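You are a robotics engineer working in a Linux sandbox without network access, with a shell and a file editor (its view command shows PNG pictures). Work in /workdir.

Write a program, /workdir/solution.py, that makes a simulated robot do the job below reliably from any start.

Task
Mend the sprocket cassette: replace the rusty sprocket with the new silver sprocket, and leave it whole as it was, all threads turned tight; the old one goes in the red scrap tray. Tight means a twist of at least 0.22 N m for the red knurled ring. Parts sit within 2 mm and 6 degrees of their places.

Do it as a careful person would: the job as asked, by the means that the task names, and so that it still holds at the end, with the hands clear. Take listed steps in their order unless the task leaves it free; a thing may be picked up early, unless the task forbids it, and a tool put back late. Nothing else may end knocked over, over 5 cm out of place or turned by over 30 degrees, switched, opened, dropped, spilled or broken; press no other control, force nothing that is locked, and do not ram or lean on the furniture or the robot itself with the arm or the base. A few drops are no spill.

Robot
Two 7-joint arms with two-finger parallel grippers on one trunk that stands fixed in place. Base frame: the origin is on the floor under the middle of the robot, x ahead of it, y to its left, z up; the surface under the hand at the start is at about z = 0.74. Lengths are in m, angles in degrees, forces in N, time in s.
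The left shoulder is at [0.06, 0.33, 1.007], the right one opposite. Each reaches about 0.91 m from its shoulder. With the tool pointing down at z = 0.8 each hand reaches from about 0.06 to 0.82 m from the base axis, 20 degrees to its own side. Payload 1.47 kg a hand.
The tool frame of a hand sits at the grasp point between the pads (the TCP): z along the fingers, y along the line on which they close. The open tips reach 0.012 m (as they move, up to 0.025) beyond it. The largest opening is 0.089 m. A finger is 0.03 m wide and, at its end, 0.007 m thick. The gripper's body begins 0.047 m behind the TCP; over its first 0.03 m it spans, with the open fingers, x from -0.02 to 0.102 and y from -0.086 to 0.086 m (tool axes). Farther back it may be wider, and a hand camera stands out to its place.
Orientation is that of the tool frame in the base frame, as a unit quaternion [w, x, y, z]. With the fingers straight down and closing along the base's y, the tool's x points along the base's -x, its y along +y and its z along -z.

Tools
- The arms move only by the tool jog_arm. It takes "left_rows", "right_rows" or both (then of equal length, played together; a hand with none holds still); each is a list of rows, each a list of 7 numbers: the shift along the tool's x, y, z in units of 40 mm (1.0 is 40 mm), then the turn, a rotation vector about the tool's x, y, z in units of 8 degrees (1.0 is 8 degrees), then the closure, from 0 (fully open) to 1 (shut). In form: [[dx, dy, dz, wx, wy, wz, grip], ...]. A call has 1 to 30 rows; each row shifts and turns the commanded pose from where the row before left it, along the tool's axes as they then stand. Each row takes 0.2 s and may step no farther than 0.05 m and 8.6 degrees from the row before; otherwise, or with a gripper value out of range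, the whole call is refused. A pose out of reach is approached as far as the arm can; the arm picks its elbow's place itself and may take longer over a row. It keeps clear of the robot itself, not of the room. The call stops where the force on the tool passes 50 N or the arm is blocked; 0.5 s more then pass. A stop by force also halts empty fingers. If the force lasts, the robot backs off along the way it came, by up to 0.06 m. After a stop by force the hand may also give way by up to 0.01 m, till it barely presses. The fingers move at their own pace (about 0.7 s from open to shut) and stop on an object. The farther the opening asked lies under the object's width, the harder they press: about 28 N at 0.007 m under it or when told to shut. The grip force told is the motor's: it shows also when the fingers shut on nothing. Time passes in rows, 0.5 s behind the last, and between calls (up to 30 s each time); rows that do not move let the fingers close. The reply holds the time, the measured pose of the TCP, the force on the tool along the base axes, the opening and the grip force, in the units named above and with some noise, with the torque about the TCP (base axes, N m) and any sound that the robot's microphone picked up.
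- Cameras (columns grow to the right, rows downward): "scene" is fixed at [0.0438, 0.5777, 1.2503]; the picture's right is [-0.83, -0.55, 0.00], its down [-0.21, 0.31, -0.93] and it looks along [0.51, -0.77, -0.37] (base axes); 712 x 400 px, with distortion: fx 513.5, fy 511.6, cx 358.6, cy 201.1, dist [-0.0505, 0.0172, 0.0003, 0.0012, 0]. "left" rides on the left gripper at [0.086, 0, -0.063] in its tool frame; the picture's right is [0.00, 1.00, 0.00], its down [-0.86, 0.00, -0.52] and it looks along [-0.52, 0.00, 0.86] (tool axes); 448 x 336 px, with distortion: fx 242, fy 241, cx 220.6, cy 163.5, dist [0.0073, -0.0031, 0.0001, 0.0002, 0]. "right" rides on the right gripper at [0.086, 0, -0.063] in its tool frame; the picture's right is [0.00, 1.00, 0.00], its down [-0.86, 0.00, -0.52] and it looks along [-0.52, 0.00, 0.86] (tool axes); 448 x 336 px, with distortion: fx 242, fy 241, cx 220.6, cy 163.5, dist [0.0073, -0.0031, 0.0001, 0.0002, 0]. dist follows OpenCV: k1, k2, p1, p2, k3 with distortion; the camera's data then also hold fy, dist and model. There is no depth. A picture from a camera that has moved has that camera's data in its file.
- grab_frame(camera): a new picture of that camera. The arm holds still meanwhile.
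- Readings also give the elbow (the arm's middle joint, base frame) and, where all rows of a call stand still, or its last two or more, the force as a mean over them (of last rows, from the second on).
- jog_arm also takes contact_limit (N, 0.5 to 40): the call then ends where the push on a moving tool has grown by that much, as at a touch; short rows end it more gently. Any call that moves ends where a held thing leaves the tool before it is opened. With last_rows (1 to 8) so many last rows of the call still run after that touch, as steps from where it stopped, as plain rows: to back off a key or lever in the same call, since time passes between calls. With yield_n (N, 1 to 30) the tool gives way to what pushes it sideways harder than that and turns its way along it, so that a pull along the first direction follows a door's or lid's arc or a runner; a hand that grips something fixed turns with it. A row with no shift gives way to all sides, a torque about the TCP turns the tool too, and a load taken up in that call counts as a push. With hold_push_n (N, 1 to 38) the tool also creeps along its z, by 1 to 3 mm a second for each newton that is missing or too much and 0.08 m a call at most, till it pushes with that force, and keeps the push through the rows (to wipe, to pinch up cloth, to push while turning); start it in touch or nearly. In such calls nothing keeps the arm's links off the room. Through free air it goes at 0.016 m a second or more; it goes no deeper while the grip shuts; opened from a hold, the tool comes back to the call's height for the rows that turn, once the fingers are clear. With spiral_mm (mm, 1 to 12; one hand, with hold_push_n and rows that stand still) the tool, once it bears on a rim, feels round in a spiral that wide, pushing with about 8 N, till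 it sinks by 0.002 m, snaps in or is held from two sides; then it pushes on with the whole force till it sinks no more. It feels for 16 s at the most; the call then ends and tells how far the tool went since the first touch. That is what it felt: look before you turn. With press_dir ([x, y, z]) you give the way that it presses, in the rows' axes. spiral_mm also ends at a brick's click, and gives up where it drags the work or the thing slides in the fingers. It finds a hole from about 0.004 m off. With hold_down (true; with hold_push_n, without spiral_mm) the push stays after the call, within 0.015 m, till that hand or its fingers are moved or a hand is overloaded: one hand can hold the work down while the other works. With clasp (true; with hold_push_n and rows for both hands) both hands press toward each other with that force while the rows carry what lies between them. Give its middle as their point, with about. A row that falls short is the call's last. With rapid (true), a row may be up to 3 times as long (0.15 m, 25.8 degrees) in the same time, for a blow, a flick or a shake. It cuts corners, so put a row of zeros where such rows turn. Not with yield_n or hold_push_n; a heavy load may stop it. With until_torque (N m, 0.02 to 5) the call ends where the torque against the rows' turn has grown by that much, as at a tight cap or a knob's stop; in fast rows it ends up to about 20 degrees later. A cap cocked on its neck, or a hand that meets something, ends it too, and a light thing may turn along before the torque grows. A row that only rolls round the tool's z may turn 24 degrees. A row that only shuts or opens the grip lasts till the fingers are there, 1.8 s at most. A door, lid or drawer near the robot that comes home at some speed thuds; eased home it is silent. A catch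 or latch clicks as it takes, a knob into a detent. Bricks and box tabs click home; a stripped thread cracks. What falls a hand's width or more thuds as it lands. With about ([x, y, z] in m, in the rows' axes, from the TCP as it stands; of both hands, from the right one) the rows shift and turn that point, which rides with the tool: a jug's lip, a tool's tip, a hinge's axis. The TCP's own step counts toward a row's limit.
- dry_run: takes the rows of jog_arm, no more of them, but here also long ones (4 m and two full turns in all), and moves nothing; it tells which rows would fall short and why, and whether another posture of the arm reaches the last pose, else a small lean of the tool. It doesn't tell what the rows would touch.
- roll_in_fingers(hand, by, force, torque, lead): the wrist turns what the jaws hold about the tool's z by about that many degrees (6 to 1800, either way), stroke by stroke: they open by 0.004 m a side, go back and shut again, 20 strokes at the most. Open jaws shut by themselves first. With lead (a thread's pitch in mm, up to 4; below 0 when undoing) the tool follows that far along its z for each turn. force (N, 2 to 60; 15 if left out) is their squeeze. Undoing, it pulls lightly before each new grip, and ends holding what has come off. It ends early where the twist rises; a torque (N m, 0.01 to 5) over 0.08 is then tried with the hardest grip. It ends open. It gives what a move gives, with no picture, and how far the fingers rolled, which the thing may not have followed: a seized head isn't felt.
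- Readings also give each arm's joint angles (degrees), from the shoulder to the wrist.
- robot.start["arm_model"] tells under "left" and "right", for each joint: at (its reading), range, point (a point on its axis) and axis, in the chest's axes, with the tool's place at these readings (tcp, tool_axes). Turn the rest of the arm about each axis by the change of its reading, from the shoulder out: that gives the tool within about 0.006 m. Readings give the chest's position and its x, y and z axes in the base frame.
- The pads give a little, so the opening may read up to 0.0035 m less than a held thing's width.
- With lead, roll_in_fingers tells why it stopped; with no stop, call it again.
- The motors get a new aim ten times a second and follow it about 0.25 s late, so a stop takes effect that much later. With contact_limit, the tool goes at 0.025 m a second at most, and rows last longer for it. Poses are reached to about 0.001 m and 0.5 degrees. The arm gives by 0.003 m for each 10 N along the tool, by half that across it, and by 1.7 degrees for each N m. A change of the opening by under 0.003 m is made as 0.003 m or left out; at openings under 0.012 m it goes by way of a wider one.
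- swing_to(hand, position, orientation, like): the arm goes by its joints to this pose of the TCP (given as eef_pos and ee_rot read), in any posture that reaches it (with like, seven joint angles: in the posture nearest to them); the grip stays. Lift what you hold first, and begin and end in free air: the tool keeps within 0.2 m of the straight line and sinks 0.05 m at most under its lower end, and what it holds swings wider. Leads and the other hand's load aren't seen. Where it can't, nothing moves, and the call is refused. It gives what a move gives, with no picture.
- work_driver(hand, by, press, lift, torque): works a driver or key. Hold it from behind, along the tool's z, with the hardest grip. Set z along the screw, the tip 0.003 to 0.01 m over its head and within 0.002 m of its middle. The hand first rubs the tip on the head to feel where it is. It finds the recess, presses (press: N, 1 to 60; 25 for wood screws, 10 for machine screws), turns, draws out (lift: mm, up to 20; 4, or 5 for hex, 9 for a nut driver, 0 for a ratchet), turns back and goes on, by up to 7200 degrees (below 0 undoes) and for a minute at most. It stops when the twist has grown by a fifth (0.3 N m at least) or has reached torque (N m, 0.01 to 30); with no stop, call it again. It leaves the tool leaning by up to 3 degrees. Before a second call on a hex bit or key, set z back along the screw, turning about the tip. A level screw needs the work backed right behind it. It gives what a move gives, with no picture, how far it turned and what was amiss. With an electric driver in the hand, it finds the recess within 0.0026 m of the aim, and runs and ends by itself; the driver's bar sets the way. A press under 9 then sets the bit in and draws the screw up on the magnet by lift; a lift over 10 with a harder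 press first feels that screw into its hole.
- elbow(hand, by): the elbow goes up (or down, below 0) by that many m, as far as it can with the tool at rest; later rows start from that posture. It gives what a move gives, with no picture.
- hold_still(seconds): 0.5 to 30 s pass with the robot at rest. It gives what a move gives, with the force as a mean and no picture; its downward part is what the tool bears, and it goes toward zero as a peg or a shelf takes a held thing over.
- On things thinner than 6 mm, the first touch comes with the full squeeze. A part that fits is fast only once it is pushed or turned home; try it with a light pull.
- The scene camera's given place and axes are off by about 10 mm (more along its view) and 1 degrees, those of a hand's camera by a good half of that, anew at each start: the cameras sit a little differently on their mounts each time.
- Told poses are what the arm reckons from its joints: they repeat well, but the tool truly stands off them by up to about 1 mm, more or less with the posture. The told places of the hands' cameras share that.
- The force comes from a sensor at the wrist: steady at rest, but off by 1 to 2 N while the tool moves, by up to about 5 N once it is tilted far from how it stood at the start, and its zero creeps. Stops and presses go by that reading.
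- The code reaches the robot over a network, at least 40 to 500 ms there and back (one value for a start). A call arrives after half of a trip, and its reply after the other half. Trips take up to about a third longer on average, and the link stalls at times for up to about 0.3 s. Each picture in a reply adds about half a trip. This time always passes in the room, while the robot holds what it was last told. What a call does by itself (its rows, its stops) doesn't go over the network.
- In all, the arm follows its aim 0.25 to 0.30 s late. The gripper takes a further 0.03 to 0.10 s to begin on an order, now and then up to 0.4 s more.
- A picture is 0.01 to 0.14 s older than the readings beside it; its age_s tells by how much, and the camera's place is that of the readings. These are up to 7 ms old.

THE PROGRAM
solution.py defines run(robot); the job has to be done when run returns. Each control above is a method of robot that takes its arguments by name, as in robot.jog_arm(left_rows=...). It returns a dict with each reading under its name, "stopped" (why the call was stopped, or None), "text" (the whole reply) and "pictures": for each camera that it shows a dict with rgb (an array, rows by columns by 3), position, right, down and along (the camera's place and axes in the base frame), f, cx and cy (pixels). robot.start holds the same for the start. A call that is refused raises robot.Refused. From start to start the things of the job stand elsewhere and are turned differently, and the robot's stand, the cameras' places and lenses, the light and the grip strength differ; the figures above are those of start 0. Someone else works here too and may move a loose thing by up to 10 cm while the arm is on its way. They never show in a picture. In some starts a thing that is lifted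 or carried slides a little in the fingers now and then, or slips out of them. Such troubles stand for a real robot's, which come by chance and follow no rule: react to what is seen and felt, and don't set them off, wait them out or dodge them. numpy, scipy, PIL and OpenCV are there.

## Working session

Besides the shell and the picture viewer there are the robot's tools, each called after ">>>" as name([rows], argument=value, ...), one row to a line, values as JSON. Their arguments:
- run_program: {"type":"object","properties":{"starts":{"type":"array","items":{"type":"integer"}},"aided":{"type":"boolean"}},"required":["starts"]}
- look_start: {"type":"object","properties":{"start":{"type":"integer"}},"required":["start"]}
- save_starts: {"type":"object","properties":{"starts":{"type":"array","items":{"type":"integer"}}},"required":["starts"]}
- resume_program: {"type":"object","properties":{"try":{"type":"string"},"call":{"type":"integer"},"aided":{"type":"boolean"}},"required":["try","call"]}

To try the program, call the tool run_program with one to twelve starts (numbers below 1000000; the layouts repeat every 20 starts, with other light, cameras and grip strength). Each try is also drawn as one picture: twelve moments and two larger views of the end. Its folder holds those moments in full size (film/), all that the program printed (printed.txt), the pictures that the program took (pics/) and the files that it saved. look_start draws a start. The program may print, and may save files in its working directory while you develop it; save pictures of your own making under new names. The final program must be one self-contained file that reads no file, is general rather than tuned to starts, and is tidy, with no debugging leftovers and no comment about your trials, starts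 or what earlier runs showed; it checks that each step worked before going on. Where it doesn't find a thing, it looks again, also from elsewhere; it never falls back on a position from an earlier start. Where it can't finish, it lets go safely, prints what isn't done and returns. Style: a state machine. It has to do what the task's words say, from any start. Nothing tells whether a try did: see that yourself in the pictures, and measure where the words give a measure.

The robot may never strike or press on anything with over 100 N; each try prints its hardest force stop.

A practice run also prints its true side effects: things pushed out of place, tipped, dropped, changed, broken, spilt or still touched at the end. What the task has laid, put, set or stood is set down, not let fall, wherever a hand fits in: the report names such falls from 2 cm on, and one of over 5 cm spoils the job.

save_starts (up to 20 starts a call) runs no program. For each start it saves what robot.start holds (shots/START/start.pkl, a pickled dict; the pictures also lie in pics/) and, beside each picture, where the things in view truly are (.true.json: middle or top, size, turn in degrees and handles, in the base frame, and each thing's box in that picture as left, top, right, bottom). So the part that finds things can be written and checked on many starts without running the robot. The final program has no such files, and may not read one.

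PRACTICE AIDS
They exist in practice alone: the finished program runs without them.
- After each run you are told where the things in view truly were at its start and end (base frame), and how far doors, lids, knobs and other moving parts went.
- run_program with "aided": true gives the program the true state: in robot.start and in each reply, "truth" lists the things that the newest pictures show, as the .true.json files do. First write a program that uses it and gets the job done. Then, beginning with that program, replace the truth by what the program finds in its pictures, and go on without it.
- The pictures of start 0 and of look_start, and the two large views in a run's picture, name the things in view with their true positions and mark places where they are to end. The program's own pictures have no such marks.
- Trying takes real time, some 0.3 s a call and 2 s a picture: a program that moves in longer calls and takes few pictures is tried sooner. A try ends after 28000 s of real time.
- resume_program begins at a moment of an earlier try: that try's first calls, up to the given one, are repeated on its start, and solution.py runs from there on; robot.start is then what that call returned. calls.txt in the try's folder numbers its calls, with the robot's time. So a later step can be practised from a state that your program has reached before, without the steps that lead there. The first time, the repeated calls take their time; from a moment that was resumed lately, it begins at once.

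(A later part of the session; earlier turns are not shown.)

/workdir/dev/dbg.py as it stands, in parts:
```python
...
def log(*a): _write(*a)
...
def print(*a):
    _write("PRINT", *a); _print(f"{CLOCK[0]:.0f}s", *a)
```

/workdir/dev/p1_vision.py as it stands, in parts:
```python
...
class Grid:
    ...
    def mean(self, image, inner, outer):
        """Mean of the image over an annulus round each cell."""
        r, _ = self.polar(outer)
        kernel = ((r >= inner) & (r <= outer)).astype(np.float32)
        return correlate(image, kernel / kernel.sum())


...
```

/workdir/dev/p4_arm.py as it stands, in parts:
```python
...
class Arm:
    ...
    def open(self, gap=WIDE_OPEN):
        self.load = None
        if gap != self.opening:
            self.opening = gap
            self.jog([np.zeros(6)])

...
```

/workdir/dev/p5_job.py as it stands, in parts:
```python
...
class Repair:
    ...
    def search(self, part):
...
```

```bash
cd /workdir; grep -v '  \. [lr] ' runs/012_start2/log.txt | grep -v ' PIC ' | cut -c1-220 | head -150; ls runs/012_start2
```

```text
   0.0 STATE find_cassette 
   5.5    guess [0.568 0.066] ring [[0.5818 0.074 0.8877] 0.7833] cone [[0.5772 0.0731 0.8529] 0.7308]
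   5.5 STATE choose 
   5.5 STATE measure_cassette 
  17.6    calibrated [0.4017 -0.4544 -0.1599 3.37 3.63 -3.49 -1.80 5.69 2.69 -0.1303] [[0.6745 0.345 0.652 0.6099 0.5454 0.6279] [0.5118 0.4766 0.5633 0.6179 0.4029 0.5382]]
  24.4    touch red ring found-expected 0.7349
  25.4    calibrated [0.409 -0.463 -0.1642 3.34 3.99 -4.12 0.0001 -0.0001 3.12 -0.1062] [[0.6912 0.3426 0.651 0.6007 0.5528 0.6227] [0.5134 0.4639 0.5615 0.6178 0.4017 0.5386]]
  25.4    hub [580.04 79.66] top 895.33 phase 0.0128
  25.4 STATE choose 
  25.4 STATE survey 
  35.6    tray [[0.565 -0.1228] 171.87] silver [0.5433 0.2321 0.7705]
  35.6 STATE choose 
  35.6 STATE unscrew red ring
  43.4    touch red ring found-expected -3.32
 134.3    in hand red ring offset [-0.7173 -0.2408 13.65] moved [-0.0516 -0.4026 -0.085] tilt [-0.0163 0.9991] q 0.9605 at [0.5802 0.0787 0.9332]
 134.3 STATE choose red ring
 134.3 STATE lay_down red ring
 144.4    spot [0.444 0.0157] seen 0.8939 not bare 0.
 149.6    put red ring over floor -1.98 [0. 0.1 1.20]
 152.7    lies [[444.98 15.67 752.63] 82.09 0.8362 0.9816] expected [444.99 15.57 753.13] 83.37
 152.7 STATE choose red ring
 152.7 STATE pull black sprocket
 160.4    touch black sprocket found-expected -0.4099
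 167.4    notch black sprocket 0.2458 0.5974 yaw 150.16 expected 0.074
 167.4    in hand black sprocket offset [0.5963 0.2187 17.10] moved [-0.6476 -0.4202 0.977] tilt [0.4889 -0.3573] q 0.7762 at [0.5798 0.08 0.9244]
 167.4    hub yaw 30.01
 167.4 STATE choose black sprocket
 167.4 STATE lay_down black sprocket
 176.8    spot [0.444 0.1437] seen 0.8148 not bare 0.
 181.7    put black sprocket over floor 0.2689 [0.3 -0.1 0.3]
 184.8    lies [[443.68 142.82 745.90] 41.98 0.3151 0.9254] expected [443.83 143.50 745.73] 42.00
 184.8 STATE choose black sprocket
 184.8 STATE pull gold sprocket
 197.1    touch gold sprocket found-expected -0.0432
 205.4    notch gold sprocket 0.3394 -0.2697 yaw -90.11 expected 30.01
 205.4    in hand gold sprocket offset [0.6413 0.2143 17.27] moved [-0.1361 -0.244 0.6387] tilt [0.0106 -0.0028] q 0.9001 at [0.5803 0.0787 0.9246]
 205.4    hub yaw 270.01
 205.4 STATE choose gold sprocket
 205.4 STATE lay_down gold sprocket
 209.6    spot [0.436 0.2357] seen 0.7711 not bare 0.
 214.3    put gold sprocket over floor -0.2056 [0. 0.1 0.1]
 217.4    lies [[436.06 235.58 745.89] -142.59 0.3443 0.89] expected [436.19 235.61 745.73] -142.70
 217.4 STATE choose gold sprocket
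 217.4 STATE pull rusty sprocket
 226.0    touch rusty sprocket found-expected 0.3568
 234.7    notch rusty sprocket 0.2823 1.27 yaw -88.27 expected -89.99
 234.7    in hand rusty sprocket offset [-0.1262 0.327 16.51] moved [-0.163 0.4287 -0.0031] tilt [-0.0471 -0.2297] q 0.9181 at [0.5793 0.0798 0.9243]
 234.7    hub yaw 270.01
 234.7 STATE choose rusty sprocket
 234.7 STATE scrap rusty sprocket
 237.1    tray [[0.5598 -0.1448] 81.12 True]
 237.1 PRINT scrap: the scrap tray is not where it was
 237.1 STATE choose rusty sprocket
 237.1 STATE scrap rusty sprocket
 239.7    tray [[0.56 -0.1446] 81.87 True]
 241.3    tray [[0.5592 -0.1442] 81.47 True]
 247.4    put rusty sprocket over floor -0.0462 [0.1 0.2 0.6]
 250.5    lies [[560.49 -145.23 749.19] -134.80 0.351 0.8091] expected [560.22 -144.60 749.73] -130.94
 250.5 STATE choose rusty sprocket
 250.5 STATE fetch silver sprocket
 264.7    notch silver sprocket 0.4074 0.3782 yaw -98.94 expected None
 264.7    seen silver sprocket [543.38 233.27 770.06] -98.94 0.4879 0.9824
 269.5    touch silver sprocket found-expected -1.04
 277.1    notch silver sprocket 0.3326 -0.5193 yaw -98.93 expected -98.98
 277.1    in hand silver sprocket offset [-0.2767 0.2171 15.99] moved [0.0862 0.5122 1.08] tilt [-0.4468 0.4102] q 0.9286 at [0.5438 0.2335 0.8132]
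 277.1 STATE choose silver sprocket
 277.1 STATE fit silver sprocket
 280.8    notch silver sprocket 0.3699 0.0376 yaw -90.02 expected -90.11
 280.8    in hand silver sprocket offset [-0.0691 0.1892 16.36] moved [-0.198 0.0631 -0.3674] tilt [-0.9129 0.7144] q 0.8117 at [0.5803 0.0793 0.9278]
 290.9    aim error [-0.6966 0.2756 -0.5962] 0.0772
 294.0    lowered silver sprocket [0 0 0] over 0.5035 [0.3 0. 1.10] [0.01 0.06 0.]
 300.1    touch silver sprocket found-expected 0.1568
 301.1 STATE choose silver sprocket
 301.1 STATE fetch gold sprocket
 307.7    notch gold sprocket 0.4116 0.0027 yaw -142.56 expected -142.70
 307.7    seen gold sprocket [436.58 236.09 746.15] -142.56 0.3078 1.00
 312.2    touch gold sprocket found-expected -1.06
 319.9    notch gold sprocket 0.4084 0.0716 yaw -142.53 expected -142.56
 319.9    in hand gold sprocket offset [-0.347 -0.0588 16.86] moved [0.1753 -0.1411 0.6509] tilt [-1.04 0.8397] q 0.9737 at [0.4362 0.2362 0.7884]
 319.9 STATE choose gold sprocket
 319.9 STATE fit gold sprocket
 324.1    notch gold sprocket 0.2823 0.235 yaw -87.24 expected -89.96
 324.1    in hand gold sprocket offset [0.9412 -0.0459 15.43] moved [-1.16 0.5637 1.43] tilt [-1.23 -2.24] q 0.9064 at [0.5798 0.0791 0.9282]
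 328.4    aim error [0.009 -0.1572 -0.0605] 0.1677
 330.6    lowered gold sprocket [0 0 0] over 3.74 [0.3 0. -0.1] [0. 0.07 -0.01]
 332.9    notch gold sprocket 0.2892 0.3111 yaw -89.60 expected -89.71
 332.9    in hand gold sprocket offset [1.02 0.0967 15.44] moved [-0.0058 0.1647 -0.0124] tilt [-1.01 -1.76] q 0.914 at [0.5799 0.0801 0.9286]
 340.1    aim error [-0.1949 0.1092 0.0277] -0.0891
 342.7    lowered gold sprocket [0 0 0] over 1.43 [0. 0.1 0.9] [0.01 0. 0.]
 345.0    notch gold sprocket 0.2892 0.5792 yaw -90.13 expected -90.08
 345.0    in hand gold sprocket offset [1.03 0.0706 15.33] moved [-0.0208 -0.0189 0.1098] tilt [-1.15 -2.09] q 0.903 at [0.5796 0.0795 0.9296]
 349.3    aim error [0.0579 0.1464 0.1376] -0.
 351.3    lowered gold sprocket [0 0 2.80] over 8.54 [-0.3 0.2 0.3] [-0.01 0.04 -0.01]
 354.6    notch gold sprocket 0.3031 0.0354 yaw -89.75 expected -89.88
 354.6    in hand gold sprocket offset [1.14 -0.0513 15.32] moved [-0.1531 -0.0559 0.0055] tilt [-0.9935 -2.27] q 0.9057 at [0.5789 0.0809 0.9289]
 357.5    aim error [-0.0424 0.1861 -0.1566] 0.0619
 359.4    lowered gold sprocket [0 0 -2.80] over 7.34 [0.4 -0.1 0.7] [-0.01 0.03 0.01]
 362.8    notch gold sprocket 0.2952 0.4746 yaw -89.90 expected -89.89
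 362.8    in hand gold sprocket offset [1.11 -0.1807 15.52] moved [-0.0303 -0.1306 -0.2026] tilt [-0.4662 -2.19] q 0.9008 at [0.5788 0.0802 0.929]
 365.6    aim error [0.1909 -0.0245 0.1408] -0.3866
 368.2    lowered gold sprocket [0.9 0 0] over 1.54 [-0.1 0.2 1.00] [-0.01 0.04 0.]
 370.5    notch gold sprocket 0.296 0.2598 yaw -90.37 expected -90.38
 370.5    in hand gold sprocket offset [0.6728 0.1458 15.47] moved [0.5379 0.0754 0.0472] tilt [0.1822 -2.48] q 0.9211 at [0.5803 0.0799 0.9291]
 374.8    aim error [-0.0526 0.316 0.3902] 0.0933
 376.6    lowered gold sprocket [-0.9 0 0] over 7.29 [-0.2 0. -0.1] [0.03 0.08 0.]
 378.9    notch gold sprocket 0.2849 0.6391 yaw -89.81 expected -89.89
 378.9    in hand gold sprocket offset [1.29 -0.0477 15.51] moved [-0.6353 0.1248 -0.0386] tilt [-0.1129 -2.46] q 0.9226 at [0.5802 0.0802 0.9284]
 384.7    aim error [0.0716 0.0231 -0.1469] 0.1753
 386.5    lowered gold sprocket [0 0.9 0] over 7.75 [0.1 -0.1 0.2] [0.03 0.06 0.]
 388.8    notch gold sprocket 0.3005 0.4134 yaw -89.76 expected -89.81
 388.8    in hand gold sprocket offset [0.7527 -0.2079 15.43] moved [0.3964 -0.3976 0.0842] tilt [0.3564 -2.63] q 0.8913 at [0.5809 0.0813 0.929]
 393.1    aim error [-0.2678 0.0241 0.1084] 0.2231
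 394.9    lowered gold sprocket [0 -0.9 0] over 9.14 [0.4 1.30 0.9] [0.06 0.08 0.]
 397.2 PRINT fit: the gold sprocket does not go onto the hub
 397.2 STATE choose gold sprocket
 397.2 STATE fit gold sprocket
 397.2    notch gold sprocket 0.3002 0.5905 yaw -89.77 expected -89.76
 397.2    in hand gold sprocket offset [1.41 -0.1747 15.48] moved [-0.5655 0.345 -0.0566] tilt [1.26 -2.91] q 0.9016 at [0.5795 0.0797 0.9286]
 407.3    aim error [-0.312 -0.7663 -0.2533] -0.2557
 409.1    lowered gold sprocket [0 0 0] over 8.65 [0.6 0.3 0.] [0.01 0.07 0.]
 411.4    notch gold sprocket 0.3027 0.5219 yaw -89.79 expected -90.24
 411.4    in hand gold sprocket offset [1.47 0.1094 14.68] moved [0.0829 0.2747 0.8011] tilt [4.67 -4.90] q 0.8851 at [0.5797 0.0801 0.9292]
 414.2    aim error [-0.332 0.0307 -0.9882] -0.2099
 416.0    lowered gold sprocket [0 0 0] over 9.91 [0.5 0.1 -0.1] [-0.02 0.1 -0.01]
 418.3    notch gold sprocket 0.3116 0.131 yaw -90.29 expected -90.28
 418.3    in hand gold sprocket offset [1.25 0.1037 15.04] moved [0.1933 -0.1156 -0.3514] tilt [7.00 -5.64] q 0.8686 at [0.5785 0.0809 0.9293]
 427.1    aim error [0.1124 0.1948 -0.3807] 0.1267
 428.8    lowered gold sprocket [0 0 2.80] over 9.02 [0.6 0.1 -0.1] [0. 0.1 -0.01]
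 432.4    notch gold sprocket 0.2982 0.7099 yaw -89.32 expected -89.66
 432.4    in hand gold sprocket offset [1.10 0.0418 14.94] moved [0.1006 -0.1265 0.0965] tilt [8.85 -6.61] q 0.8472 at [0.5792 0.0805 0.93]
 442.6    aim error [1.31 -0.6675 -0.2048] -0.1621
 444.5    lowered gold sprocket [0 0 -2.80] over 9.49 [0.8 0.1 0.2] [-0.01 0.13 -0.02]
 448.0    notch gold sprocket 0.3217 0.425 yaw -90.21 expected -89.92
 448.0    in hand gold sprocket offset [0.4582 0.0797 15.10] moved [0.5785 -0.2819 -0.1575] tilt [9.19 -7.15] q 0.8666 at [0.5797 0.0805 0.9287]
 458.3    aim error [1.34 -1.35 -0.313] 0.1813
 460.2    lowered gold sprocket [0.9 0 0] over 9.29 [0.4 0.2 -0.3] [-0.03 0.07 0.]
 462.6    notch gold sprocket 0.2908 0.7199 yaw -89.66 expected -89.89
 462.6    in hand gold sprocket offset [0.2388 0.1392 15.10] moved [0.2207 -0.0546 -0.0006] tilt [11.61 -8.28] q 0.8582 at [0.5781 0.0814 0.9292]
 472.9    aim error [1.98 -0.9984 0.3483] -0.2619
 474.9    lowered gold sprocket [-0.9 0 0] over 9.17 [1.00 0.3 0.] [-0.04 0.15 -0.02]
 477.4    notch gold sprocket 0.2988 0.0229 yaw -90.36 expected -90.26
 477.4    in hand gold sprocket offset [0.3292 0.2109 14.48] moved [-0.0425 0.1094 0.6181] tilt [13.54 -9.02] q 0.8615 at [0.5797 0.0802 0.9301]
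 487.9    aim error [0.9652 -0.8247 0.0063] 0.4019
 489.6    lowered gold sprocket [0 0.9 0] over 10.20 [1.10 0.3 0.2] [-0.02 0.16 -0.03]
 492.3    notch gold sprocket 0.2935 0.4324 yaw -89.44 expected -89.63
 492.3    in hand gold sprocket offset [0.2474 -0.3142 14.83] moved [-0.1845 -0.4978 -0.3512] tilt [14.22 -9.25] q 0.903 at [0.5784 0.0813 0.9292]
 502.8    aim error [1.03 -1.02 -0.1147] 0.3424
 504.8    lowered gold sprocket [0 -0.9 0] over 9.61 [0.8 0.2 0.2] [-0.02 0.14 -0.02]
 507.4 PRINT fit: the gold sprocket does not go onto the hub
 507.4 STATE choose gold sprocket
calls.txt
film
film.png
log.txt
pics
printed.txt
solution.py
```

```bash
cd /workdir; sed -e 's/red peg cap[^;]*;\?//g; s/brass[^;]*;\?//g' runs/012_start2/log.txt | awk '$1>=300 && $1<=346' | cut -c1-230; cat runs/012_start2/pics/$(ls runs/012_start2/pics | grep true | tail -1) 2>/dev/null | head -60; ls runs/012_start2/pics | head -20
```

```text
 300.1       . l 7 [578.90 79.70 901.20] 334.23 [0.1 -0.2] roll 143 F [0. 0.4 0.7] T [-0.04 0.04 -0.01] gap 41.70 0.1 STOP 
 300.1    touch silver sprocket found-expected 0.1568
 301.1       . l 2 [578.80 79.60 903.10] 334.23 [0.2 -0.3] roll 143 F [0.3 0.2 0.4] T [-0.03 0.06 -0.01] gap 41.70 0.1  
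 301.1 STATE choose silver sprocket
 301.1 STATE fetch gold sprocket
 302.3       . l 1 [579.30 79.60 903.10] 334.23 [0.1 0.2] roll 143 F [0.1 0.2 0.4] T [-0.03 0.03 -0.01] gap 88.70 0.  
 303.4       . l 2 [579.50 80.40 941.30] 334.23 [-0.1 -0.1] roll 144 F [0.4 0. 0.2] T [0.01 0.08 -0.01] gap 88.70 0.2  
 305.8       . l 9 [435.70 234.80 941.10] 281.77 [-0.2 -0.3] roll 73 F [0.1 0. 0.7] T [0. 0.04 0.] gap 88.70 0.  
 307.7       . l 6 [436.00 236.20 815.50] 281.77 [0.3 0.2] roll 68 F [-0.1 0.2 0.2] T [-0.03 0.01 0.] gap 88.70 0.1  
 307.7       PIC 26 new silver sprocket [0.58, 0.08, 0.874] y-90.0 t0
 307.7    notch gold sprocket 0.4116 0.0027 yaw -142.56 expected -142.70
 307.7    seen gold sprocket [436.58 236.09 746.15] -142.56 0.3078 1.00
 309.1       . l 1 [436.00 236.20 815.70] 281.77 [0.3 0.] roll 68 F [0. 0.2 0.3] T [-0.03 0.02 0.] gap 41.70 0.1  
 310.3       . l 3 [436.30 236.30 775.60] 281.77 [0.3 0.2] roll 66 F [0.3 -0.2 0.6] T [0.03 0.07 -0.01] gap 41.70 0.1  
 312.2       . l 7 [436.50 236.20 768.80] 281.77 [0.2 0.] roll 66 F [0.2 0.3 0.9] T [-0.01 0.05 0.] gap 41.70 0. STOP 
 312.2    touch gold sprocket found-expected -1.06
 313.2       . l 2 [436.60 236.10 770.80] 281.77 [-0.3 0.2] roll 66 F [0.1 0. 0.4] T [0.01 0.03 0.] gap 41.70 0.1  
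 314.3       . l 1 [436.60 236.10 770.80] 281.77 [-0.3 0.2] roll 66 F [0.1 0. 0.4] T [0. 0.03 -0.01] gap 67.70 0.2  
 315.9       . l 5 [436.80 236.30 762.40] 281.77 [0.3 0.] roll 66 F [0.1 0.3 0.6] T [-0.04 0.03 0.] gap 67.70 0.  
 317.0       . l 1 [436.80 236.20 762.60] 281.77 [0.3 0.2] roll 66 F [0. 0.3 1.10] T [-0.03 0.03 0.] gap 55.60 27.90  
 318.8       . l 6 [436.70 236.20 774.50] 281.77 [0.3 0.] roll 66 F [0.3 0.1 0.] T [-0.01 0.05 0.] gap 55.60 27.60  
 319.9       . l 2 [436.20 236.70 805.30] 281.77 [-0.4 -0.1] roll 68 F [0.2 -0.1 0.] T [0.02 0.04 -0.01] gap 55.60 27.50  
 319.9       PIC 27 gold sprocket [0.436, 0.236, 0.785] y-143.0 t1
 319.9    notch gold sprocket 0.4084 0.0716 yaw -142.53 expected -142.56
 319.9    in hand gold sprocket offset [-0.347 -0.0588 16.86] moved [0.1753 -0.1411 0.6509] tilt [-1.04 0.8397] q 0.9737 at [0.4362 0.2362 0.7884]
 319.9 STATE choose gold sprocket
 319.9 STATE fit gold sprocket
 321.7       . l 5 [436.40 236.70 941.90] 281.77 [0.1 0.1] roll 73 F [0.3 0. 0.] T [0. 0.05 -0.01] gap 55.30 28.00  
 324.1       . l 9 [580.70 78.70 943.60] 334.35 [0.2 -0.1] roll 145 F [0.2 0. 0.3] T [-0.01 0.05 0.] gap 55.30 28.10  
 324.1       PIC 28 gold sprocket [0.58, 0.079, 0.924] y-87.0 t3
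 324.1    notch gold sprocket 0.2823 0.235 yaw -87.24 expected -89.96
 324.1    in hand gold sprocket offset [0.9412 -0.0459 15.43] moved [-1.16 0.5637 1.43] tilt [-1.23 -2.24] q 0.9064 at [0.5798 0.0791 0.9282]
 325.3       . l 2 [580.80 80.20 943.60] 331.76 [-0.2 0.3] roll 142 F [0.3 0.1 0.3] T [-0.01 0.05 -0.01] gap 55.30 27.60  
 327.0       . l 5 [580.50 78.90 912.90] 331.40 [-0. -0.5] roll 141 F [0.3 -0.1 0.] T [0.01 0.06 0.] gap 55.30 27.70  
 328.4       . l 4 [580.90 79.10 912.70] 331.76 [0.3 0.1] roll 142 F [0.3 0. 0.2] T [0. 0.05 0.] gap 55.30 28.20  
 328.4    aim error [0.009 -0.1572 -0.0605] 0.1677
 330.6       . l 10 [580.70 79.50 901.50] 331.87 [0.3 0.1] roll 141 F [0.3 0. -0.1] T [0. 0.07 -0.01] gap 55.30 27.40 STOP 
 330.6    lowered gold sprocket [0 0 0] over 3.74 [0.3 0. -0.1] [0. 0.07 -0.01]
 331.9       . l 3 [581.70 79.00 907.70] 331.76 [0.2 -0.1] roll 142 F [0.1 0. 0.1] T [0. 0.04 -0.01] gap 55.30 27.10  
 332.9       . l 2 [580.80 79.60 944.00] 331.87 [-0.2 0.2] roll 143 F [0.2 0.1 0.1] T [-0.02 0.04 -0.01] gap 55.30 27.60  
 332.9       PIC 29 gold sprocket [0.58, 0.08, 0.925] y-90.0 t2
 332.9    notch gold sprocket 0.2892 0.3111 yaw -89.60 expected -89.71
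 332.9    in hand gold sprocket offset [1.02 0.0967 15.44] moved [-0.0058 0.1647 -0.0124] tilt [-1.01 -1.76] q 0.914 at [0.5799 0.0801 0.9286]
 334.1       . l 2 [581.70 79.10 944.00] 331.29 [-0.2 0.3] roll 142 F [0.1 0.1 0.2] T [-0.02 0.02 -0.01] gap 55.30 27.50  
 335.8       . l 5 [580.20 78.90 912.50] 331.29 [0.2 -0.1] roll 141 F [0.4 0.2 -0.2] T [-0.02 0.07 0.] gap 55.30 28.00  
 337.2       . l 4 [581.50 78.80 913.20] 331.76 [0.2 -0.1] roll 142 F [0.3 0. 0.4] T [-0.01 0.05 0.] gap 55.30 28.10  
 338.7       . l 4 [580.70 79.40 912.80] 331.40 [-0.3 -0.3] roll 141 F [-0.1 0.1 0.] T [-0.01 0. 0.] gap 55.30 27.80  
 340.1       . l 4 [580.70 79.20 912.80] 331.40 [-0.2 0.3] roll 141 F [0.3 -0.1 0.] T [0.02 0.05 0.] gap 55.30 27.70  
 340.1    aim error [-0.1949 0.1092 0.0277] -0.0891
 342.7       . l 10 [580.60 79.80 899.20] 331.40 [-0.2 0.2] roll 141 F [0. 0.1 0.9] T [0.01 0. 0.] gap 55.30 27.70 STOP 
 342.7    lowered gold sprocket [0 0 0] over 1.43 [0. 0.1 0.9] [0.01 0. 0.]
 344.0       . l 3 [580.60 79.50 905.10] 331.40 [-0.2 0.3] roll 141 F [-0.3 0.4 -0.1] T [-0.02 0.05 -0.01] gap 55.30 28.30  
 345.0       . l 2 [580.50 78.90 944.90] 331.40 [0.2 -0.1] roll 143 F [0.1 -0.2 0.2] T [0.03 0.03 -0.01] gap 55.30 28.10  
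 345.0       PIC 30 gold sprocket [0.58, 0.08, 0.926] y-90.0 t2
 345.0    notch gold sprocket 0.2892 0.5792 yaw -90.13 expected -90.08
 345.0    in hand gold sprocket offset [1.03 0.0706 15.33] moved [-0.0208 -0.0189 0.1098] tilt [-1.15 -2.09] q 0.903 at [0.5796 0.0795 0.9296]
000_left.json
000_left.png
000_right.json
000_right.png
000_scene.json
000_scene.png
004_left.json
004_left.png
006_left.json
006_left.png
008_left.json
008_left.png
012_left.json
012_left.png
015_left.json
015_left.png
019_left.json
019_left.png
021_left.json
021_left.png
```

```bash
cd /workdir; grep -v '  \. [lr] ' runs/012_start16/log.txt | grep -v ' PIC ' | cut -c1-220 | head -70; echo; sed -e 's/red peg cap[^;]*;\?//g; s/brass[^;]*;\?//g' runs/012_start0/log.txt | grep -v '  \. [lr] ' | awk '$1>=270 && $1<=360' | cut -c1-230
```

```text
   0.0 STATE find_cassette 
   6.6    guess [0.676 0.0615] ring [[0.6898 0.0763 0.886] 0.7583] cone [[0.6864 0.0762 0.8503] 0.8069]
   6.6 STATE choose 
   6.6 STATE measure_cassette 
  20.9    calibrated [-0.3473 -0.3377 0.8483 2.28 0.5346 -9.96 -9.73 3.48 -6.46 0.5745] [[0.7583 0.7009 0.6794 0.5615 0.5367 0.6029] [0.5805 0.5908 0.5708 0.5442 0.4227 0.607]]
  28.3    touch red ring found-expected 0.642
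  29.4    calibrated [-0.3443 -0.3368 0.8389 2.29 0.8531 -10.52 -0.0068 -0.0025 -5.29 0.5889] [[0.7292 0.6913 0.6828 0.5118 0.5628 0.6113] [0.5753 0.5876 0.5649 0.5385 0.4213 0.604]]
  29.4    hub [680.10 79.81] top 895.24 phase 0.1555
  29.4 STATE choose 
  29.4 STATE survey 
  39.8    tray [[0.6949 -0.11] 85.91] silver [0.6314 0.2162 0.7689]
  39.8 STATE choose 
  39.8 STATE unscrew red ring
  48.0    touch red ring found-expected -3.09
 142.6    in hand red ring offset [-1.23 0.2771 13.00] moved [0.5755 -0.5889 -0.1441] tilt [0.1719 0.512] q 0.9042 at [0.6807 0.0785 0.9325]
 142.6 STATE choose red ring
 142.6 STATE lay_down red ring
 153.0    spot [0.5681 -0.0202] seen 0.9272 not bare 0.
 158.3    put red ring over floor -0.3401 [0. 0.1 0.8]
 161.6    lies [[569.33 -19.33 751.74] 64.28 0.1655 0.9833] expected [568.85 -18.81 753.04] 70.59
 161.6 STATE choose red ring
 161.6 STATE pull black sprocket
 170.0    touch black sprocket found-expected -0.217
 177.7    notch black sprocket 0.2412 0.7963 yaw 30.30 expected 0.1555
 177.7    in hand black sprocket offset [-0.0213 0.1028 17.89] moved [-0.0437 -0.1776 -0.0186] tilt [-0.5592 0.1201] q 0.7645 at [0.6804 0.0799 0.9242]
 177.7    hub yaw 150.16
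 177.7 STATE choose black sprocket
 177.7 STATE lay_down black sprocket
 181.7    spot [0.5361 0.1238] seen 0.8512 not bare 0.
 187.0    put black sprocket over floor -0.1353 [0.3 -0.1 0.5]
 190.2    lies [[536.56 124.71 745.41] -8.29 0.3565 0.919] expected [536.60 124.22 745.64] -8.11
 190.2 STATE choose black sprocket
 190.2 STATE pull gold sprocket
 198.8    touch gold sprocket found-expected -0.0613
 207.4    notch gold sprocket 0.3225 -0.3941 yaw -89.70 expected 150.16
 207.4    in hand gold sprocket offset [0.508 -0.1129 16.34] moved [-0.4878 -0.6983 0.9814] tilt [0.1698 -0.278] q 0.8133 at [0.6802 0.0796 0.9258]
 207.4    hub yaw 270.16
 207.4 STATE choose gold sprocket
 207.4 STATE lay_down gold sprocket
 211.7    spot [0.5241 0.2158] seen 0.8158 not bare 0.
 216.8    put gold sprocket over floor 0.6191 [0.1 -0.3 0.3]
 220.0    lies [[523.60 215.32 746.14] -119.47 0.4263 0.9271] expected [523.11 214.90 745.64] -119.40
 220.0 STATE choose gold sprocket
 220.0 STATE pull rusty sprocket
 228.9    touch rusty sprocket found-expected 0.2387
 237.7    notch rusty sprocket 0.2954 1.64 yaw -88.07 expected -90.00
 237.7    in hand rusty sprocket offset [0.5566 -0.3561 17.12] moved [-0.2626 -0.4674 -0.3022] tilt [0.6331 -0.7426] q 0.933 at [0.68 0.0795 0.9245]
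 237.7    hub yaw 270.16
 237.7 STATE choose rusty sprocket
 237.7 STATE lay_down rusty sprocket
 241.9    spot [0.5001 0.0398] seen 0.7627 not bare 0.
 247.2    put rusty sprocket over floor -0.8625 [0.1 0. 0.5]
 250.5    lies [[501.22 39.14 745.03] -136.48 0.3533 0.72] expected [500.10 39.03 745.64] -135.98
 250.5 STATE choose rusty sprocket
 250.5 STATE fetch rusty sprocket
 272.4 PRINT fetch: the rusty sprocket is not in enough pictures
 272.4 STATE choose rusty sprocket
 272.4 STATE fetch rusty sprocket
 286.2 PRINT fetch: the rusty sprocket is not in enough pictures
 286.2 STATE choose rusty sprocket
 286.2 STATE fetch rusty sprocket
 300.1 PRINT fetch: the rusty sprocket is not in enough pictures
 300.1 STATE choose rusty sprocket
 300.1 STATE fetch rusty sprocket
 313.9 PRINT fetch: the rusty sprocket is not in enough pictures
 313.9 STATE choose rusty sprocket
 313.9 STATE fetch rusty sprocket
 327.7 PRINT fetch: the rusty sprocket is not in enough pictures
 327.7 STATE choose rusty sprocket
 327.7 STATE fetch rusty sprocket

 270.6    aim error [-0.1311 0.2095 0.36] -0.0314
 273.9    lowered silver sprocket [0 0 0] over 0.5612 [-0.3 0. 0.3] [-0.03 -0.03 0.]
 280.1    touch silver sprocket found-expected 0.3527
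 281.2 STATE choose silver sprocket
 281.2 STATE fetch gold sprocket
 288.3       PIC 25 new silver sprocket [0.53, -0.069, 0.874] y-90.0 t0;   
 288.3    notch gold sprocket 0.3479 -0.0497 yaw -65.06 expected -65.13
 288.3    seen gold sprocket [294.49 -149.35 745.82] -65.06 0.1782 0.9599
 293.3    touch gold sprocket found-expected -0.6476
 301.4       PIC 26 gold sprocket [0.294, -0.15, 0.785] y-65.0 t2;    
 301.4    notch gold sprocket 0.3313 -0.1685 yaw -64.93 expected -65.06
 301.4    in hand gold sprocket offset [-0.1401 -0.1198 16.51] moved [-0.1955 -0.4626 1.82] tilt [-0.8316 1.44] q 0.8588 at [0.294 -0.1497 0.7886]
 301.4 STATE choose gold sprocket
 301.4 STATE fit gold sprocket
 306.1       PIC 27 gold sprocket [0.531, -0.069, 0.923] y-90.0 t1;   
 306.1    notch gold sprocket 0.3219 -0.0364 yaw -89.93 expected -90.00
 306.1    in hand gold sprocket offset [0.8696 0.0901 16.65] moved [-0.8167 0.63 -0.1307] tilt [-0.0471 0.711] q 0.8933 at [0.5304 -0.0686 0.9273]
 316.8    aim error [0.4949 0.3135 -0.675] -0.1301
 318.7    lowered gold sprocket [0 0 0] over 8.22 [0.1 0.5 0.6] [-0.02 -0.05 0.02]
 321.1       PIC 28 gold sprocket [0.531, -0.071, 0.924] y-90.0 t6;    
 321.1    notch gold sprocket 0.3539 -0.2841 yaw -90.09 expected -90.29
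 321.1    in hand gold sprocket offset [-1.41 -0.233 17.02] moved [1.90 -1.30 -0.3822] tilt [5.72 -0.6367] q 0.8135 at [0.5322 -0.0707 0.927]
 330.3    aim error [0.2629 0.0682 0.8534] 0.0344
 332.7    lowered gold sprocket [0 0 0] over 1.64 [-1.00 -0.4 0.7] [-0.04 -0.06 0.01]
 335.1       PIC 29 gold sprocket [0.529, -0.069, 0.924] y-90.0 t5;    
 335.1    notch gold sprocket 0.3285 -0.0014 yaw -90.00 expected -90.19
 335.1    in hand gold sprocket offset [-0.9159 -0.232 17.05] moved [-0.4392 0.2189 -0.0232] tilt [5.20 -0.7401] q 0.8201 at [0.5296 -0.0694 0.9276]
 345.8    aim error [0.2534 -0.0783 -0.5316] 0.2366
 347.8    lowered gold sprocket [0 0 2.80] over 8.17 [-0.9 -0.3 0.2] [-0.04 -0.05 0.01]
 351.3       PIC 30 gold sprocket [0.531, -0.07, 0.924] y-90.0 t6;    
 351.3    notch gold sprocket 0.3463 -0.3457 yaw -89.88 expected -89.89
 351.3    in hand gold sprocket offset [-0.8553 -0.152 17.11] moved [-0.019 0.099 -0.0672] tilt [6.36 -1.20] q 0.7809 at [0.5313 -0.0696 0.9268]
 354.6    aim error [-0.1243 0.2482 -0.7518] -0.0625
 356.7    lowered gold sprocket [0 0 -2.80] over 7.16 [-0.4 0.3 0.7] [-0.02 -0.08 0.03]
```

```bash
cd /workdir; cat > /tmp/g.py <<'E'
import re,glob
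for f in sorted(glob.glob('runs/012_*/log.txt')):
    print(f); last=None; prev=None
    for l in open(f):
        m=re.search(r'\. [lr] \d+ \[.*?\] (\S+) .* gap (\S+) (\S+)',l)
        if m: last=(float(m[1]),float(m[2]),float(m[3]))
        m=re.search(r'notch (\w+) sprocket \S+ \S+ yaw (\S+)',l)
        if m: y=float(m[2])
        m=re.search(r'in hand (\w+) sprocket offset (.*?) moved .* tilt (\[.*?\])',l)
        if m:
            n={'black':12,'gold':13}.get(m[1],14); p=360/n
            rel=((last[0]+90-y)+p/4)%(p if n%2==0 else p/2)-p/4
            if (m[1],last[1],round(rel))!=prev: print(l[:7],m[1],'finger from gap %.1f of %.1f'%(rel,p),'gap',last[1],m[2],m[3])
            prev=(m[1],last[1],round(rel))
E
python3 /tmp/g.py | cut -c1-150 | head -90; cat dev/e5.py dev/e6.py dev/e7.py dev/e8.py | head -90
```

```text
runs/012_start0/log.txt
 168.4  black finger from gap 5.1 of 30.0 gap 51.5 [0.0072 0.1474 17.86] [-0.2549 -0.1921]
 197.3  gold finger from gap 2.8 of 27.7 gap 55.6 [0.3052 -0.2632 16.33] [-0.5782 0.1888]
 228.3  rusty finger from gap -0.7 of 25.7 gap 59.5 [-0.1824 0.0447 17.34] [-1.32 -0.2528]
 263.8  silver finger from gap 16.8 of 25.7 gap 59.5 [-0.2481 -0.12 16.38] [-0.2085 0.3348]
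 301.4  gold finger from gap 1.8 of 27.7 gap 55.6 [-0.1401 -0.1198 16.51] [-0.8316 1.44]
 335.1  gold finger from gap 1.3 of 27.7 gap 55.6 [-0.9159 -0.232 17.05] [5.20 -0.7401]
 360.2  gold finger from gap 1.0 of 27.7 gap 55.1 [-0.2081 0.1047 16.45] [7.87 -1.47]
 376.7  gold finger from gap 0.3 of 27.7 gap 55.1 [-0.7584 -0.0324 16.61] [19.28 -5.29]
runs/012_start11/log.txt
 169.8  black finger from gap 12.9 of 30.0 gap 51.3 [-0.5911 0.3393 18.47] [0.6456 0.0671]
 200.1  gold finger from gap 5.2 of 27.7 gap 54.8 [1.12 0.2244 16.65] [-0.088 0.0253]
 231.9  rusty finger from gap 1.5 of 25.7 gap 59.2 [0.0449 0.0738 17.40] [0.0744 0.2651]
 272.4  silver finger from gap 13.0 of 25.7 gap 58.7 [-0.0054 0.0467 16.34] [0.3409 -0.374]
 324.6  gold finger from gap -3.0 of 27.7 gap 55.2 [-0.6089 -0.0065 17.57] [-0.1593 0.6873]
 369.1  black finger from gap 21.9 of 30.0 gap 51.3 [0.1442 -0.2331 18.34] [-0.6677 -0.9197]
runs/012_start16/log.txt
 177.7  black finger from gap 1.3 of 30.0 gap 51.4 [-0.0213 0.1028 17.89] [-0.5592 0.1201]
 207.4  gold finger from gap 6.1 of 27.7 gap 55.6 [0.508 -0.1129 16.34] [0.1698 -0.278]
 237.7  rusty finger from gap 7.4 of 25.7 gap 59.5 [0.5566 -0.3561 17.12] [0.6331 -0.7426]
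runs/012_start2/log.txt
 167.4  black finger from gap 4.4 of 30.0 gap 51.7 [0.5963 0.2187 17.10] [0.4889 -0.3573]
 205.4  gold finger from gap -3.0 of 27.7 gap 55.6 [0.6413 0.2143 17.27] [0.0106 -0.0028]
 234.7  rusty finger from gap 16.1 of 25.7 gap 59.7 [-0.1262 0.327 16.51] [-0.0471 -0.2297]
 277.1  silver finger from gap -0.0 of 25.7 gap 59.7 [-0.2767 0.2171 15.99] [-0.4468 0.4102]
 319.9  gold finger from gap 2.0 of 27.7 gap 55.6 [-0.347 -0.0588 16.86] [-1.04 0.8397]
 324.1  gold finger from gap -0.7 of 27.7 gap 55.3 [0.9412 -0.0459 15.43] [-1.23 -2.24]
 432.4  gold finger from gap -1.8 of 27.7 gap 54.7 [1.10 0.0418 14.94] [8.85 -6.61]
def run(robot):
    b=B(robot); h='left'; b.grip[h]=cl(0.052); g=b.grip[h]
    c=np.array([0.53,-0.07,0])
    p0,y0,l0=b.pose(h); b.show(h)
    def t(tag,rows,**k):
        b.jog(h,rows,**k); p,y,l=b.pose(h); print(tag,((p-p0)*1000).round(2),round(y-y0,2),(l-l0).round(2))
    Z=[0,0,0,0,0,0,g]
    t('zero',[Z]); t('zero',[Z]*3)
    for d in (0.1,0.1,0.1,0.2,0.2,0.3,0.5,0.5,1,1,-1,-1,2,-2,-2):
        t(f'y{d}',[[0,d/40,0,0,0,0,g]])
    t('zero',[Z]*3)
    for d in (1,-1,1,-1,5,-5,5,-5):
        t(f'z{d}',[[0,0,d/40,0,0,0,g]],contact_limit=5)
    for d in (5,-5,5,-5):
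        t(f'z{d} multi',[[0,0,d/200,0,0,0,g]]*5+[Z])
    for d in (0.2,0.2,-0.2,-0.2):
        t(f'yaw{d}',[[0,0,0,0,0,d/8,g]])
def shift(b,h,d,step=0.002,**k):
    p,y,l=b.pose(h); R=tool_R(y,l); d=np.array(d,float); n=max(1,int(math.ceil(np.linalg.norm(d)/step)))
    return b.jog(h,[[*map(float,R.T@d/n/0.04),0,0,0,b.grip[h]]]*n,**k)
def run(robot):
    b=B(robot); h='left'; b.grip[h]=cl(0.052); g=b.grip[h]
    c=np.array([0.53,-0.07,0])
    for dx,dy,dyaw in [(0,0,0),(0,0,0),(1,0,0),(0,1,0),(-1,0,0),(0,-1,0),(0,0,3),(0,0,-3),(0,2,0),(2,0,0),(0,0,6),(0,0,-6),(0,0,12),(0,0,20),(0,0,0)]:
        b.go(h,at(c+np.array([dx,dy,0])/1000,0.914),dyaw,step=0.004); b.show(h,f'--{dx},{dy},{dyaw}')
        shift(b,h,[0,0,-0.023],contact_limit=5); b.show(h,'   end'); b.pic(h); tr(b,'rusty sprocket')
        p=b.pose(h)[0]
        shift(b,h,[0,0,0.914-p[2]],step=0.004)
def run(robot):
    b=B(robot); h='left'; b.grip[h]=cl(0.033); g=b.grip[h]
    c=np.array([0.5303,-0.0699,0])
    b.go(h,at(c,0.945),140); b.go(h,at(c,0.928),140); b.show(h)
    shift(b,h,[0,0,-0.02],contact_limit=4); b.show(h,'down'); b.pic(h); tr(b,'red knurled ring')
    for i in range(20):
        rep=twist(b,h,-150,-0.00106*150/360,until_torque=0.15); b.show(h,f'stroke {i}'); b.pic(h); tr(b,'red knurled ring')
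        if rep['stopped']: extra(rep); break
        b.setgrip(h,cl(0.048)); twist(b,h,150); b.setgrip(h,g)
    b.still(h); b.show(h,'still')
    for i in range(14):
        twist(b,h,-2); b.still(h,2); b.show(h,'tight'); b.pic(h); tr(b,'red knurled ring')
        if abs(b.last['left_torque'][2])>0.6: break
    b.setgrip(h,cl(0.048)); b.setgrip(h,g)
    for i in range(10):
        twist(b,h,1.5); b.still(h,2); b.show(h,'loose'); b.pic(h); tr(b,'red knurled ring')
def tq(b,h,n=6):
    v=[]
    for i in range(n):
        b.upd(b.r.hold_still(seconds=0.5)); v.append(b.last[h+'_torque'][2])
    return v
def run(robot):
    b=B(robot); h='left'; b.grip[h]=cl(0.033); g=b.grip[h]
    c=np.array([0.5301,-0.0698,0])
    b.setgrip(h,cl(0.048)); b.go(h,at(c,0.9125),140); b.setgrip(h,g); b.show(h)
    rep=b.upd(robot.roll_in_fingers(hand=h,by=360,force=30,lead=1.0,torque=0.3)); b.show(h,'roll'); extra(rep); tr(b,'red knurled ring')
    b.setgrip(h,cl(0.048)); b.go(h,at(c,0.9125),100); b.setgrip(h,1); b.show(h)
    rep=b.upd(robot.hold_still(seconds=1)); extra(rep)
    for i in range(10):
        rep=twist(b,h,-1.5); extra(rep); v=tq(b,h); print('tight',round(b.pose(h)[1],1),v,round(np.mean(v),3),b.last['left_finger_gap'],b.last['left_finger_force'],b.truth['red knurled ring']['yaw'])
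    b.setgrip(h,cl(0.048)); b.go(h,at(c,0.9125),100); b.setgrip(h,1); b.show(h)
    for i in range(14):
        rep=twist(b,h,1.5); extra(rep); v=tq(b,h,4); print('loose',round(b.pose(h)[1],1),v,round(np.mean(v),3),b.last['left_finger_gap'],b.last['left_finger_force'],b.truth['red knurled ring']['yaw'])
```

```bash
cd /workdir; cat > /tmp/g.py <<'E'
import re,glob,numpy as np
D=[]
for f in sorted(glob.glob('runs/012_*/log.txt')):
    last=None; prev=None
    for l in open(f):
        m=re.search(r'\. [lr] \d+ \[.*?\] (\S+) .* gap (\S+) (\S+)',l)
        if m: last=(float(m[1]),float(m[2]),float(m[3]))
        m=re.search(r'notch (\w+) sprocket \S+ \S+ yaw (\S+)',l)
        if m: y=float(m[2])
        m=re.search(r'in hand (\w+) sprocket offset (.*?) moved .* tilt \[(.*?)\]',l)
        if m:
            R={'black':26,'gold':28}.get(m[1],30)
            if m[1]=='rusty': y=-90
            t=np.hypot(*map(float,m[3].split()))
            rel=(last[0]+90-y)
            if (m[1],last[1],round(rel))!=prev and t<3.5: D.append((rel,last[1]/2/R,m[1],last[1],f[5:17],t))
            prev=(m[1],last[1],round(rel))
a=np.array([d[:2] for d in D])
for n in range(8,41):
    c=np.mean((a[:,1]-a[:,1].mean())*np.exp(1j*n*np.radians(a[:,0])))/a[:,1].std()
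    print(n,round(abs(c),2),round(np.degrees(np.angle(c))/n,1),end=' | ')
print()
for P in (20,22.5,30):
    print(P)
    for d in sorted(D,key=lambda d:d[0]%P): print('  %.1f %.4f'%(d[0]%P,d[1]),d[2:5])
E
python3 /tmp/g.py | cut -c1-1500
```

```text
8 0.33 19.6 | 9 0.2 -2.7 | 10 0.3 4.7 | 11 0.3 -12.3 | 12 0.19 4.8 | 13 0.14 4.3 | 14 0.06 -9.0 | 15 0.07 1.6 | 16 0.08 2.0 | 17 0.32 9.0 | 18 0.42 -0.0 | 19 0.11 8.6 | 20 0.36 -8.2 | 21 0.6 1.8 | 22 0.29 -7.0 | 23 0.14 -2.5 | 24 0.33 4.0 | 25 0.22 -5.4 | 26 0.33 1.9 | 27 0.18 -4.3 | 28 0.16 6.1 | 29 0.26 3.5 | 30 0.25 -0.4 | 31 0.26 -5.4 | 32 0.05 -3.5 | 33 0.36 3.1 | 34 0.24 -2.5 | 35 0.16 0.6 | 36 0.5 5.0 | 37 0.28 0.1 | 38 0.28 2.9 | 39 0.41 -2.5 | 40 0.19 2.3 | 
20
  0.8 0.9917 ('rusty', 59.5, '012_start16/')
  1.3 0.9885 ('black', 51.4, '012_start16/')
  1.4 0.9929 ('gold', 55.6, '012_start16/')
  3.6 0.9950 ('rusty', 59.7, '012_start2/l')
  4.4 0.9942 ('black', 51.7, '012_start2/l')
  9.8 0.9786 ('gold', 54.8, '012_start11/')
  10.1 0.9783 ('silver', 58.7, '012_start11/')
  11.4 0.9875 ('gold', 55.3, '012_start2/l')
  11.5 0.9875 ('gold', 55.3, '012_start2/l')
  11.5 0.9875 ('gold', 55.3, '012_start2/l')
  11.6 0.9875 ('gold', 55.3, '012_start2/l')
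  11.7 0.9867 ('rusty', 59.2, '012_start11/')
  11.9 0.9865 ('black', 51.3, '012_start11/')
  12.4 0.9857 ('gold', 55.2, '012_start11/')
  12.9 0.9865 ('black', 51.3, '012_start11/')
  13.9 0.9929 ('gold', 55.6, '012_start2/l')
  14.1 0.9929 ('gold', 55.6, '012_start0/l')
  14.2 0.9950 ('silver', 59.7, '012_start2/l')
  14.3 0.9929 ('gold', 55.6, '012_start2/l')
  14.8 0.9917 ('rusty', 59.5, '012_start0/l')
  15.1 0.9904 ('black', 51.5, '012_start0/l')
  15.1 0.9929 ('gold', 55.6, '012_start0/l')
  19.7 0.9917 ('silver', 59.5, '012_start0/l')
22.5
  0.1 0.9783 ('silver', 58.7, '012_start11/')
  3.9 0.9929 ('gold', 55.6, '012_start2/l')
  4.4 0.9942 ('black', 51.7, '012_start2/l')
  5.1 0.9904 ('black', 51.5, '012_start0/l')
  6.9 0.9865 ('black', 51.3, '012_start11/')
  7.2 0.9917 ('silver', 59.5, '012_start0/l')
  7.4 0.9857 ('gold', 55.2, '012_start11/')
  8.8 0.9885 ('black', 51.4, '012_start16/')
  15.8 0.9917 ('rusty', 59.5, '012_start16/')
  16.4 0.9875 ('gold', 55.3, '012_start2/l')
  16.4 0.9929 ('gold', 55.6, '012_start16/')
  16.5 0.9875 ('gold', 55.3, '012_start2/l')
  16.5 0.9875 ('gold', 55.3, '012_start2/l')
  16.6 0.9875 ('gold', 55.3, '012_start2/l')
  17.3 0.9786 ('gold', 54.8, '012_start11/')
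  19.1 0.9929 ('gold', 55.6, '012_start0/l')
  19.2 0.9867 ('rusty', 59.2, '012_start11/')
  19.2 0.9950 ('silver', 59.7, '012_start2/l')
  19.3 0.9929 ('gold', 55.6, '012_start2/l')
  19.8 0.9917 ('rusty', 59.5, '012_start0/l')
  20.1 0.9929 ('gold', 55.6, '012_start0/l')
  20.4 0.9865 ('black', 51.3, '012_start11/')
  21.1 0.9950 ('rusty', 59.7, '012_start2/l')
30
  0.1 0.9783 ('silver', 58.7, '012_start11/')
  0.8 0.9917 ('rusty', 59.5, '012_start16/')
  1.3 0.9885 ('black', 51.4, '012_start16/')
  1.4 0.9875 ('gold', 55.3, '012_start2/l')
  1.4 0.9929 ('gold', 55.6, '012_start16/')
  1.5 0.9875 ('gold', 55.3, '012_start2/l')
  1.5 0.9875 ('gold', 55.3, '012_start2/l')
  1.6 0.9875 ('gold', 55.3, '012_start2/l')
  3.9 0.9929 ('gold', 55.6, '012_start2/l')
  4.1 0.9929 ('gold', 55.6, '012_start0/l')
  4.2 0.9950 ('silver', 59.7, '012_start2/l')
  4.3 0.9929 ('gold', 55.6, '012_start2/l')
  4.4 0.9942 ('black', 51.7, '012_start2/l')
  4.8 0.9917 ('rusty', 59.5, '012_start0/l')
  5.1 0.9904 ('black', 51.5, '012_start0/l')
  5.1 0.9929 ('gold', 55.6, '012_start0/l')
  9.8 0.9786 ('gold', 54.8, '012_start11/')
  11.7 0.9867 ('rusty', 59.2, '012_start11/')
  12.9 0.9865 ('black', 51.3, '012_start11/')
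  13.6 0.9950 ('rusty', 59.7, '012_start2/l')
  21.9 0.9865 ('black', 51.3, '012_start11/')
  22.4 0.9857 ('gold', 55.2, '012_start11/')
  29.7 0.9917 ('silver', 59.5, '012_start0/l')
```

```bash
cd /workdir; grep -v '  \. [lr] ' runs/012_start0/log.txt | grep -v ' PIC ' | head -12 | cut -c1-200;  grep -n "lies" runs/012_start0/log.txt; awk 'NR<4' runs/012_start0/calls.txt | cut -c1-200; grep -n ' 28[01]\.' runs/012_start0/calls.txt | cut -c1-200; grep -n ' 25[0-1]\.' runs/012_start16/calls.txt | cut -c1-200;  ls runs/012_start16/pics | grep png | sed -n 20,40p
```

```text
   0.0 STATE find_cassette 
   5.7    guess [0.5245 -0.0795] ring [[0.5356 -0.0719 0.8904] 0.8583] cone [[0.5308 -0.0723 0.8571] 0.8263]
   5.7 STATE choose 
   5.7 STATE measure_cassette 
  19.9    calibrated [-0.279 -0.258 0.0067 1.16 1.62 -1.21 -5.03 2.12 -5.11 -0.0893] [[0.6735 0.6066 0.5679 0.6204 0.6633 0.6778] [0.6222 0.6465 0.5449 0.52 0.5843 0.5216]]
  27.3    touch red ring found-expected 0.328
  28.4    calibrated [-0.2758 -0.2549 0.0107 1.17 1.78 -1.49 -0.0021 -0.0028 5.04 -0.131] [[0.6721 0.6271 0.5741 0.6182 0.6594 0.6711] [0.6213 0.6478 0.5485 0.5226 0.5839 0.5158]]
  28.4    hub [530.56 -69.75] top 894.93 phase -0.1563
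  28.4 STATE choose 
  28.4 STATE survey 
  38.6    tray [[0.4455 -0.2157] 115.56] silver [0.5051 0.0535 0.7708]
  38.6 STATE choose 
111: 152.6    lies [[396.30 -6.58 752.00] -0.0512 0.3589 0.9528] expected [396.45 -6.04 752.73] 0.8714
142: 180.8    lies [[363.22 -90.28 745.78] 174.47 0.232 0.9653] expected [363.07 -88.89 745.33] 174.43
173: 210.2    lies [[294.60 -149.37 745.87] -65.05 0.0969 0.9716] expected [294.19 -149.33 745.33] -65.13
207: 242.1    lies [[446.03 -216.49 749.05] 29.38 0.5696 0.7708] expected [445.79 -216.03 749.33] 29.03
1 3.4 s jog_arm
2 5.7 s jog_arm
3 5.9 s grab_frame
179:179 280.1 s jog_arm
180:180 281.2 s jog_arm
150:150 250.5 s jog_arm
151:151 250.7 s grab_frame
161_left.png
174_left.png
177_left.png
183_left.png
189_right.png
191_right.png
193_right.png
195_right.png
197_right.png
201_right.png
203_right.png
205_right.png
207_right.png
209_right.png
212_right.png
215_right.png
217_right.png
219_right.png
221_right.png
224_right.png
226_right.png
```

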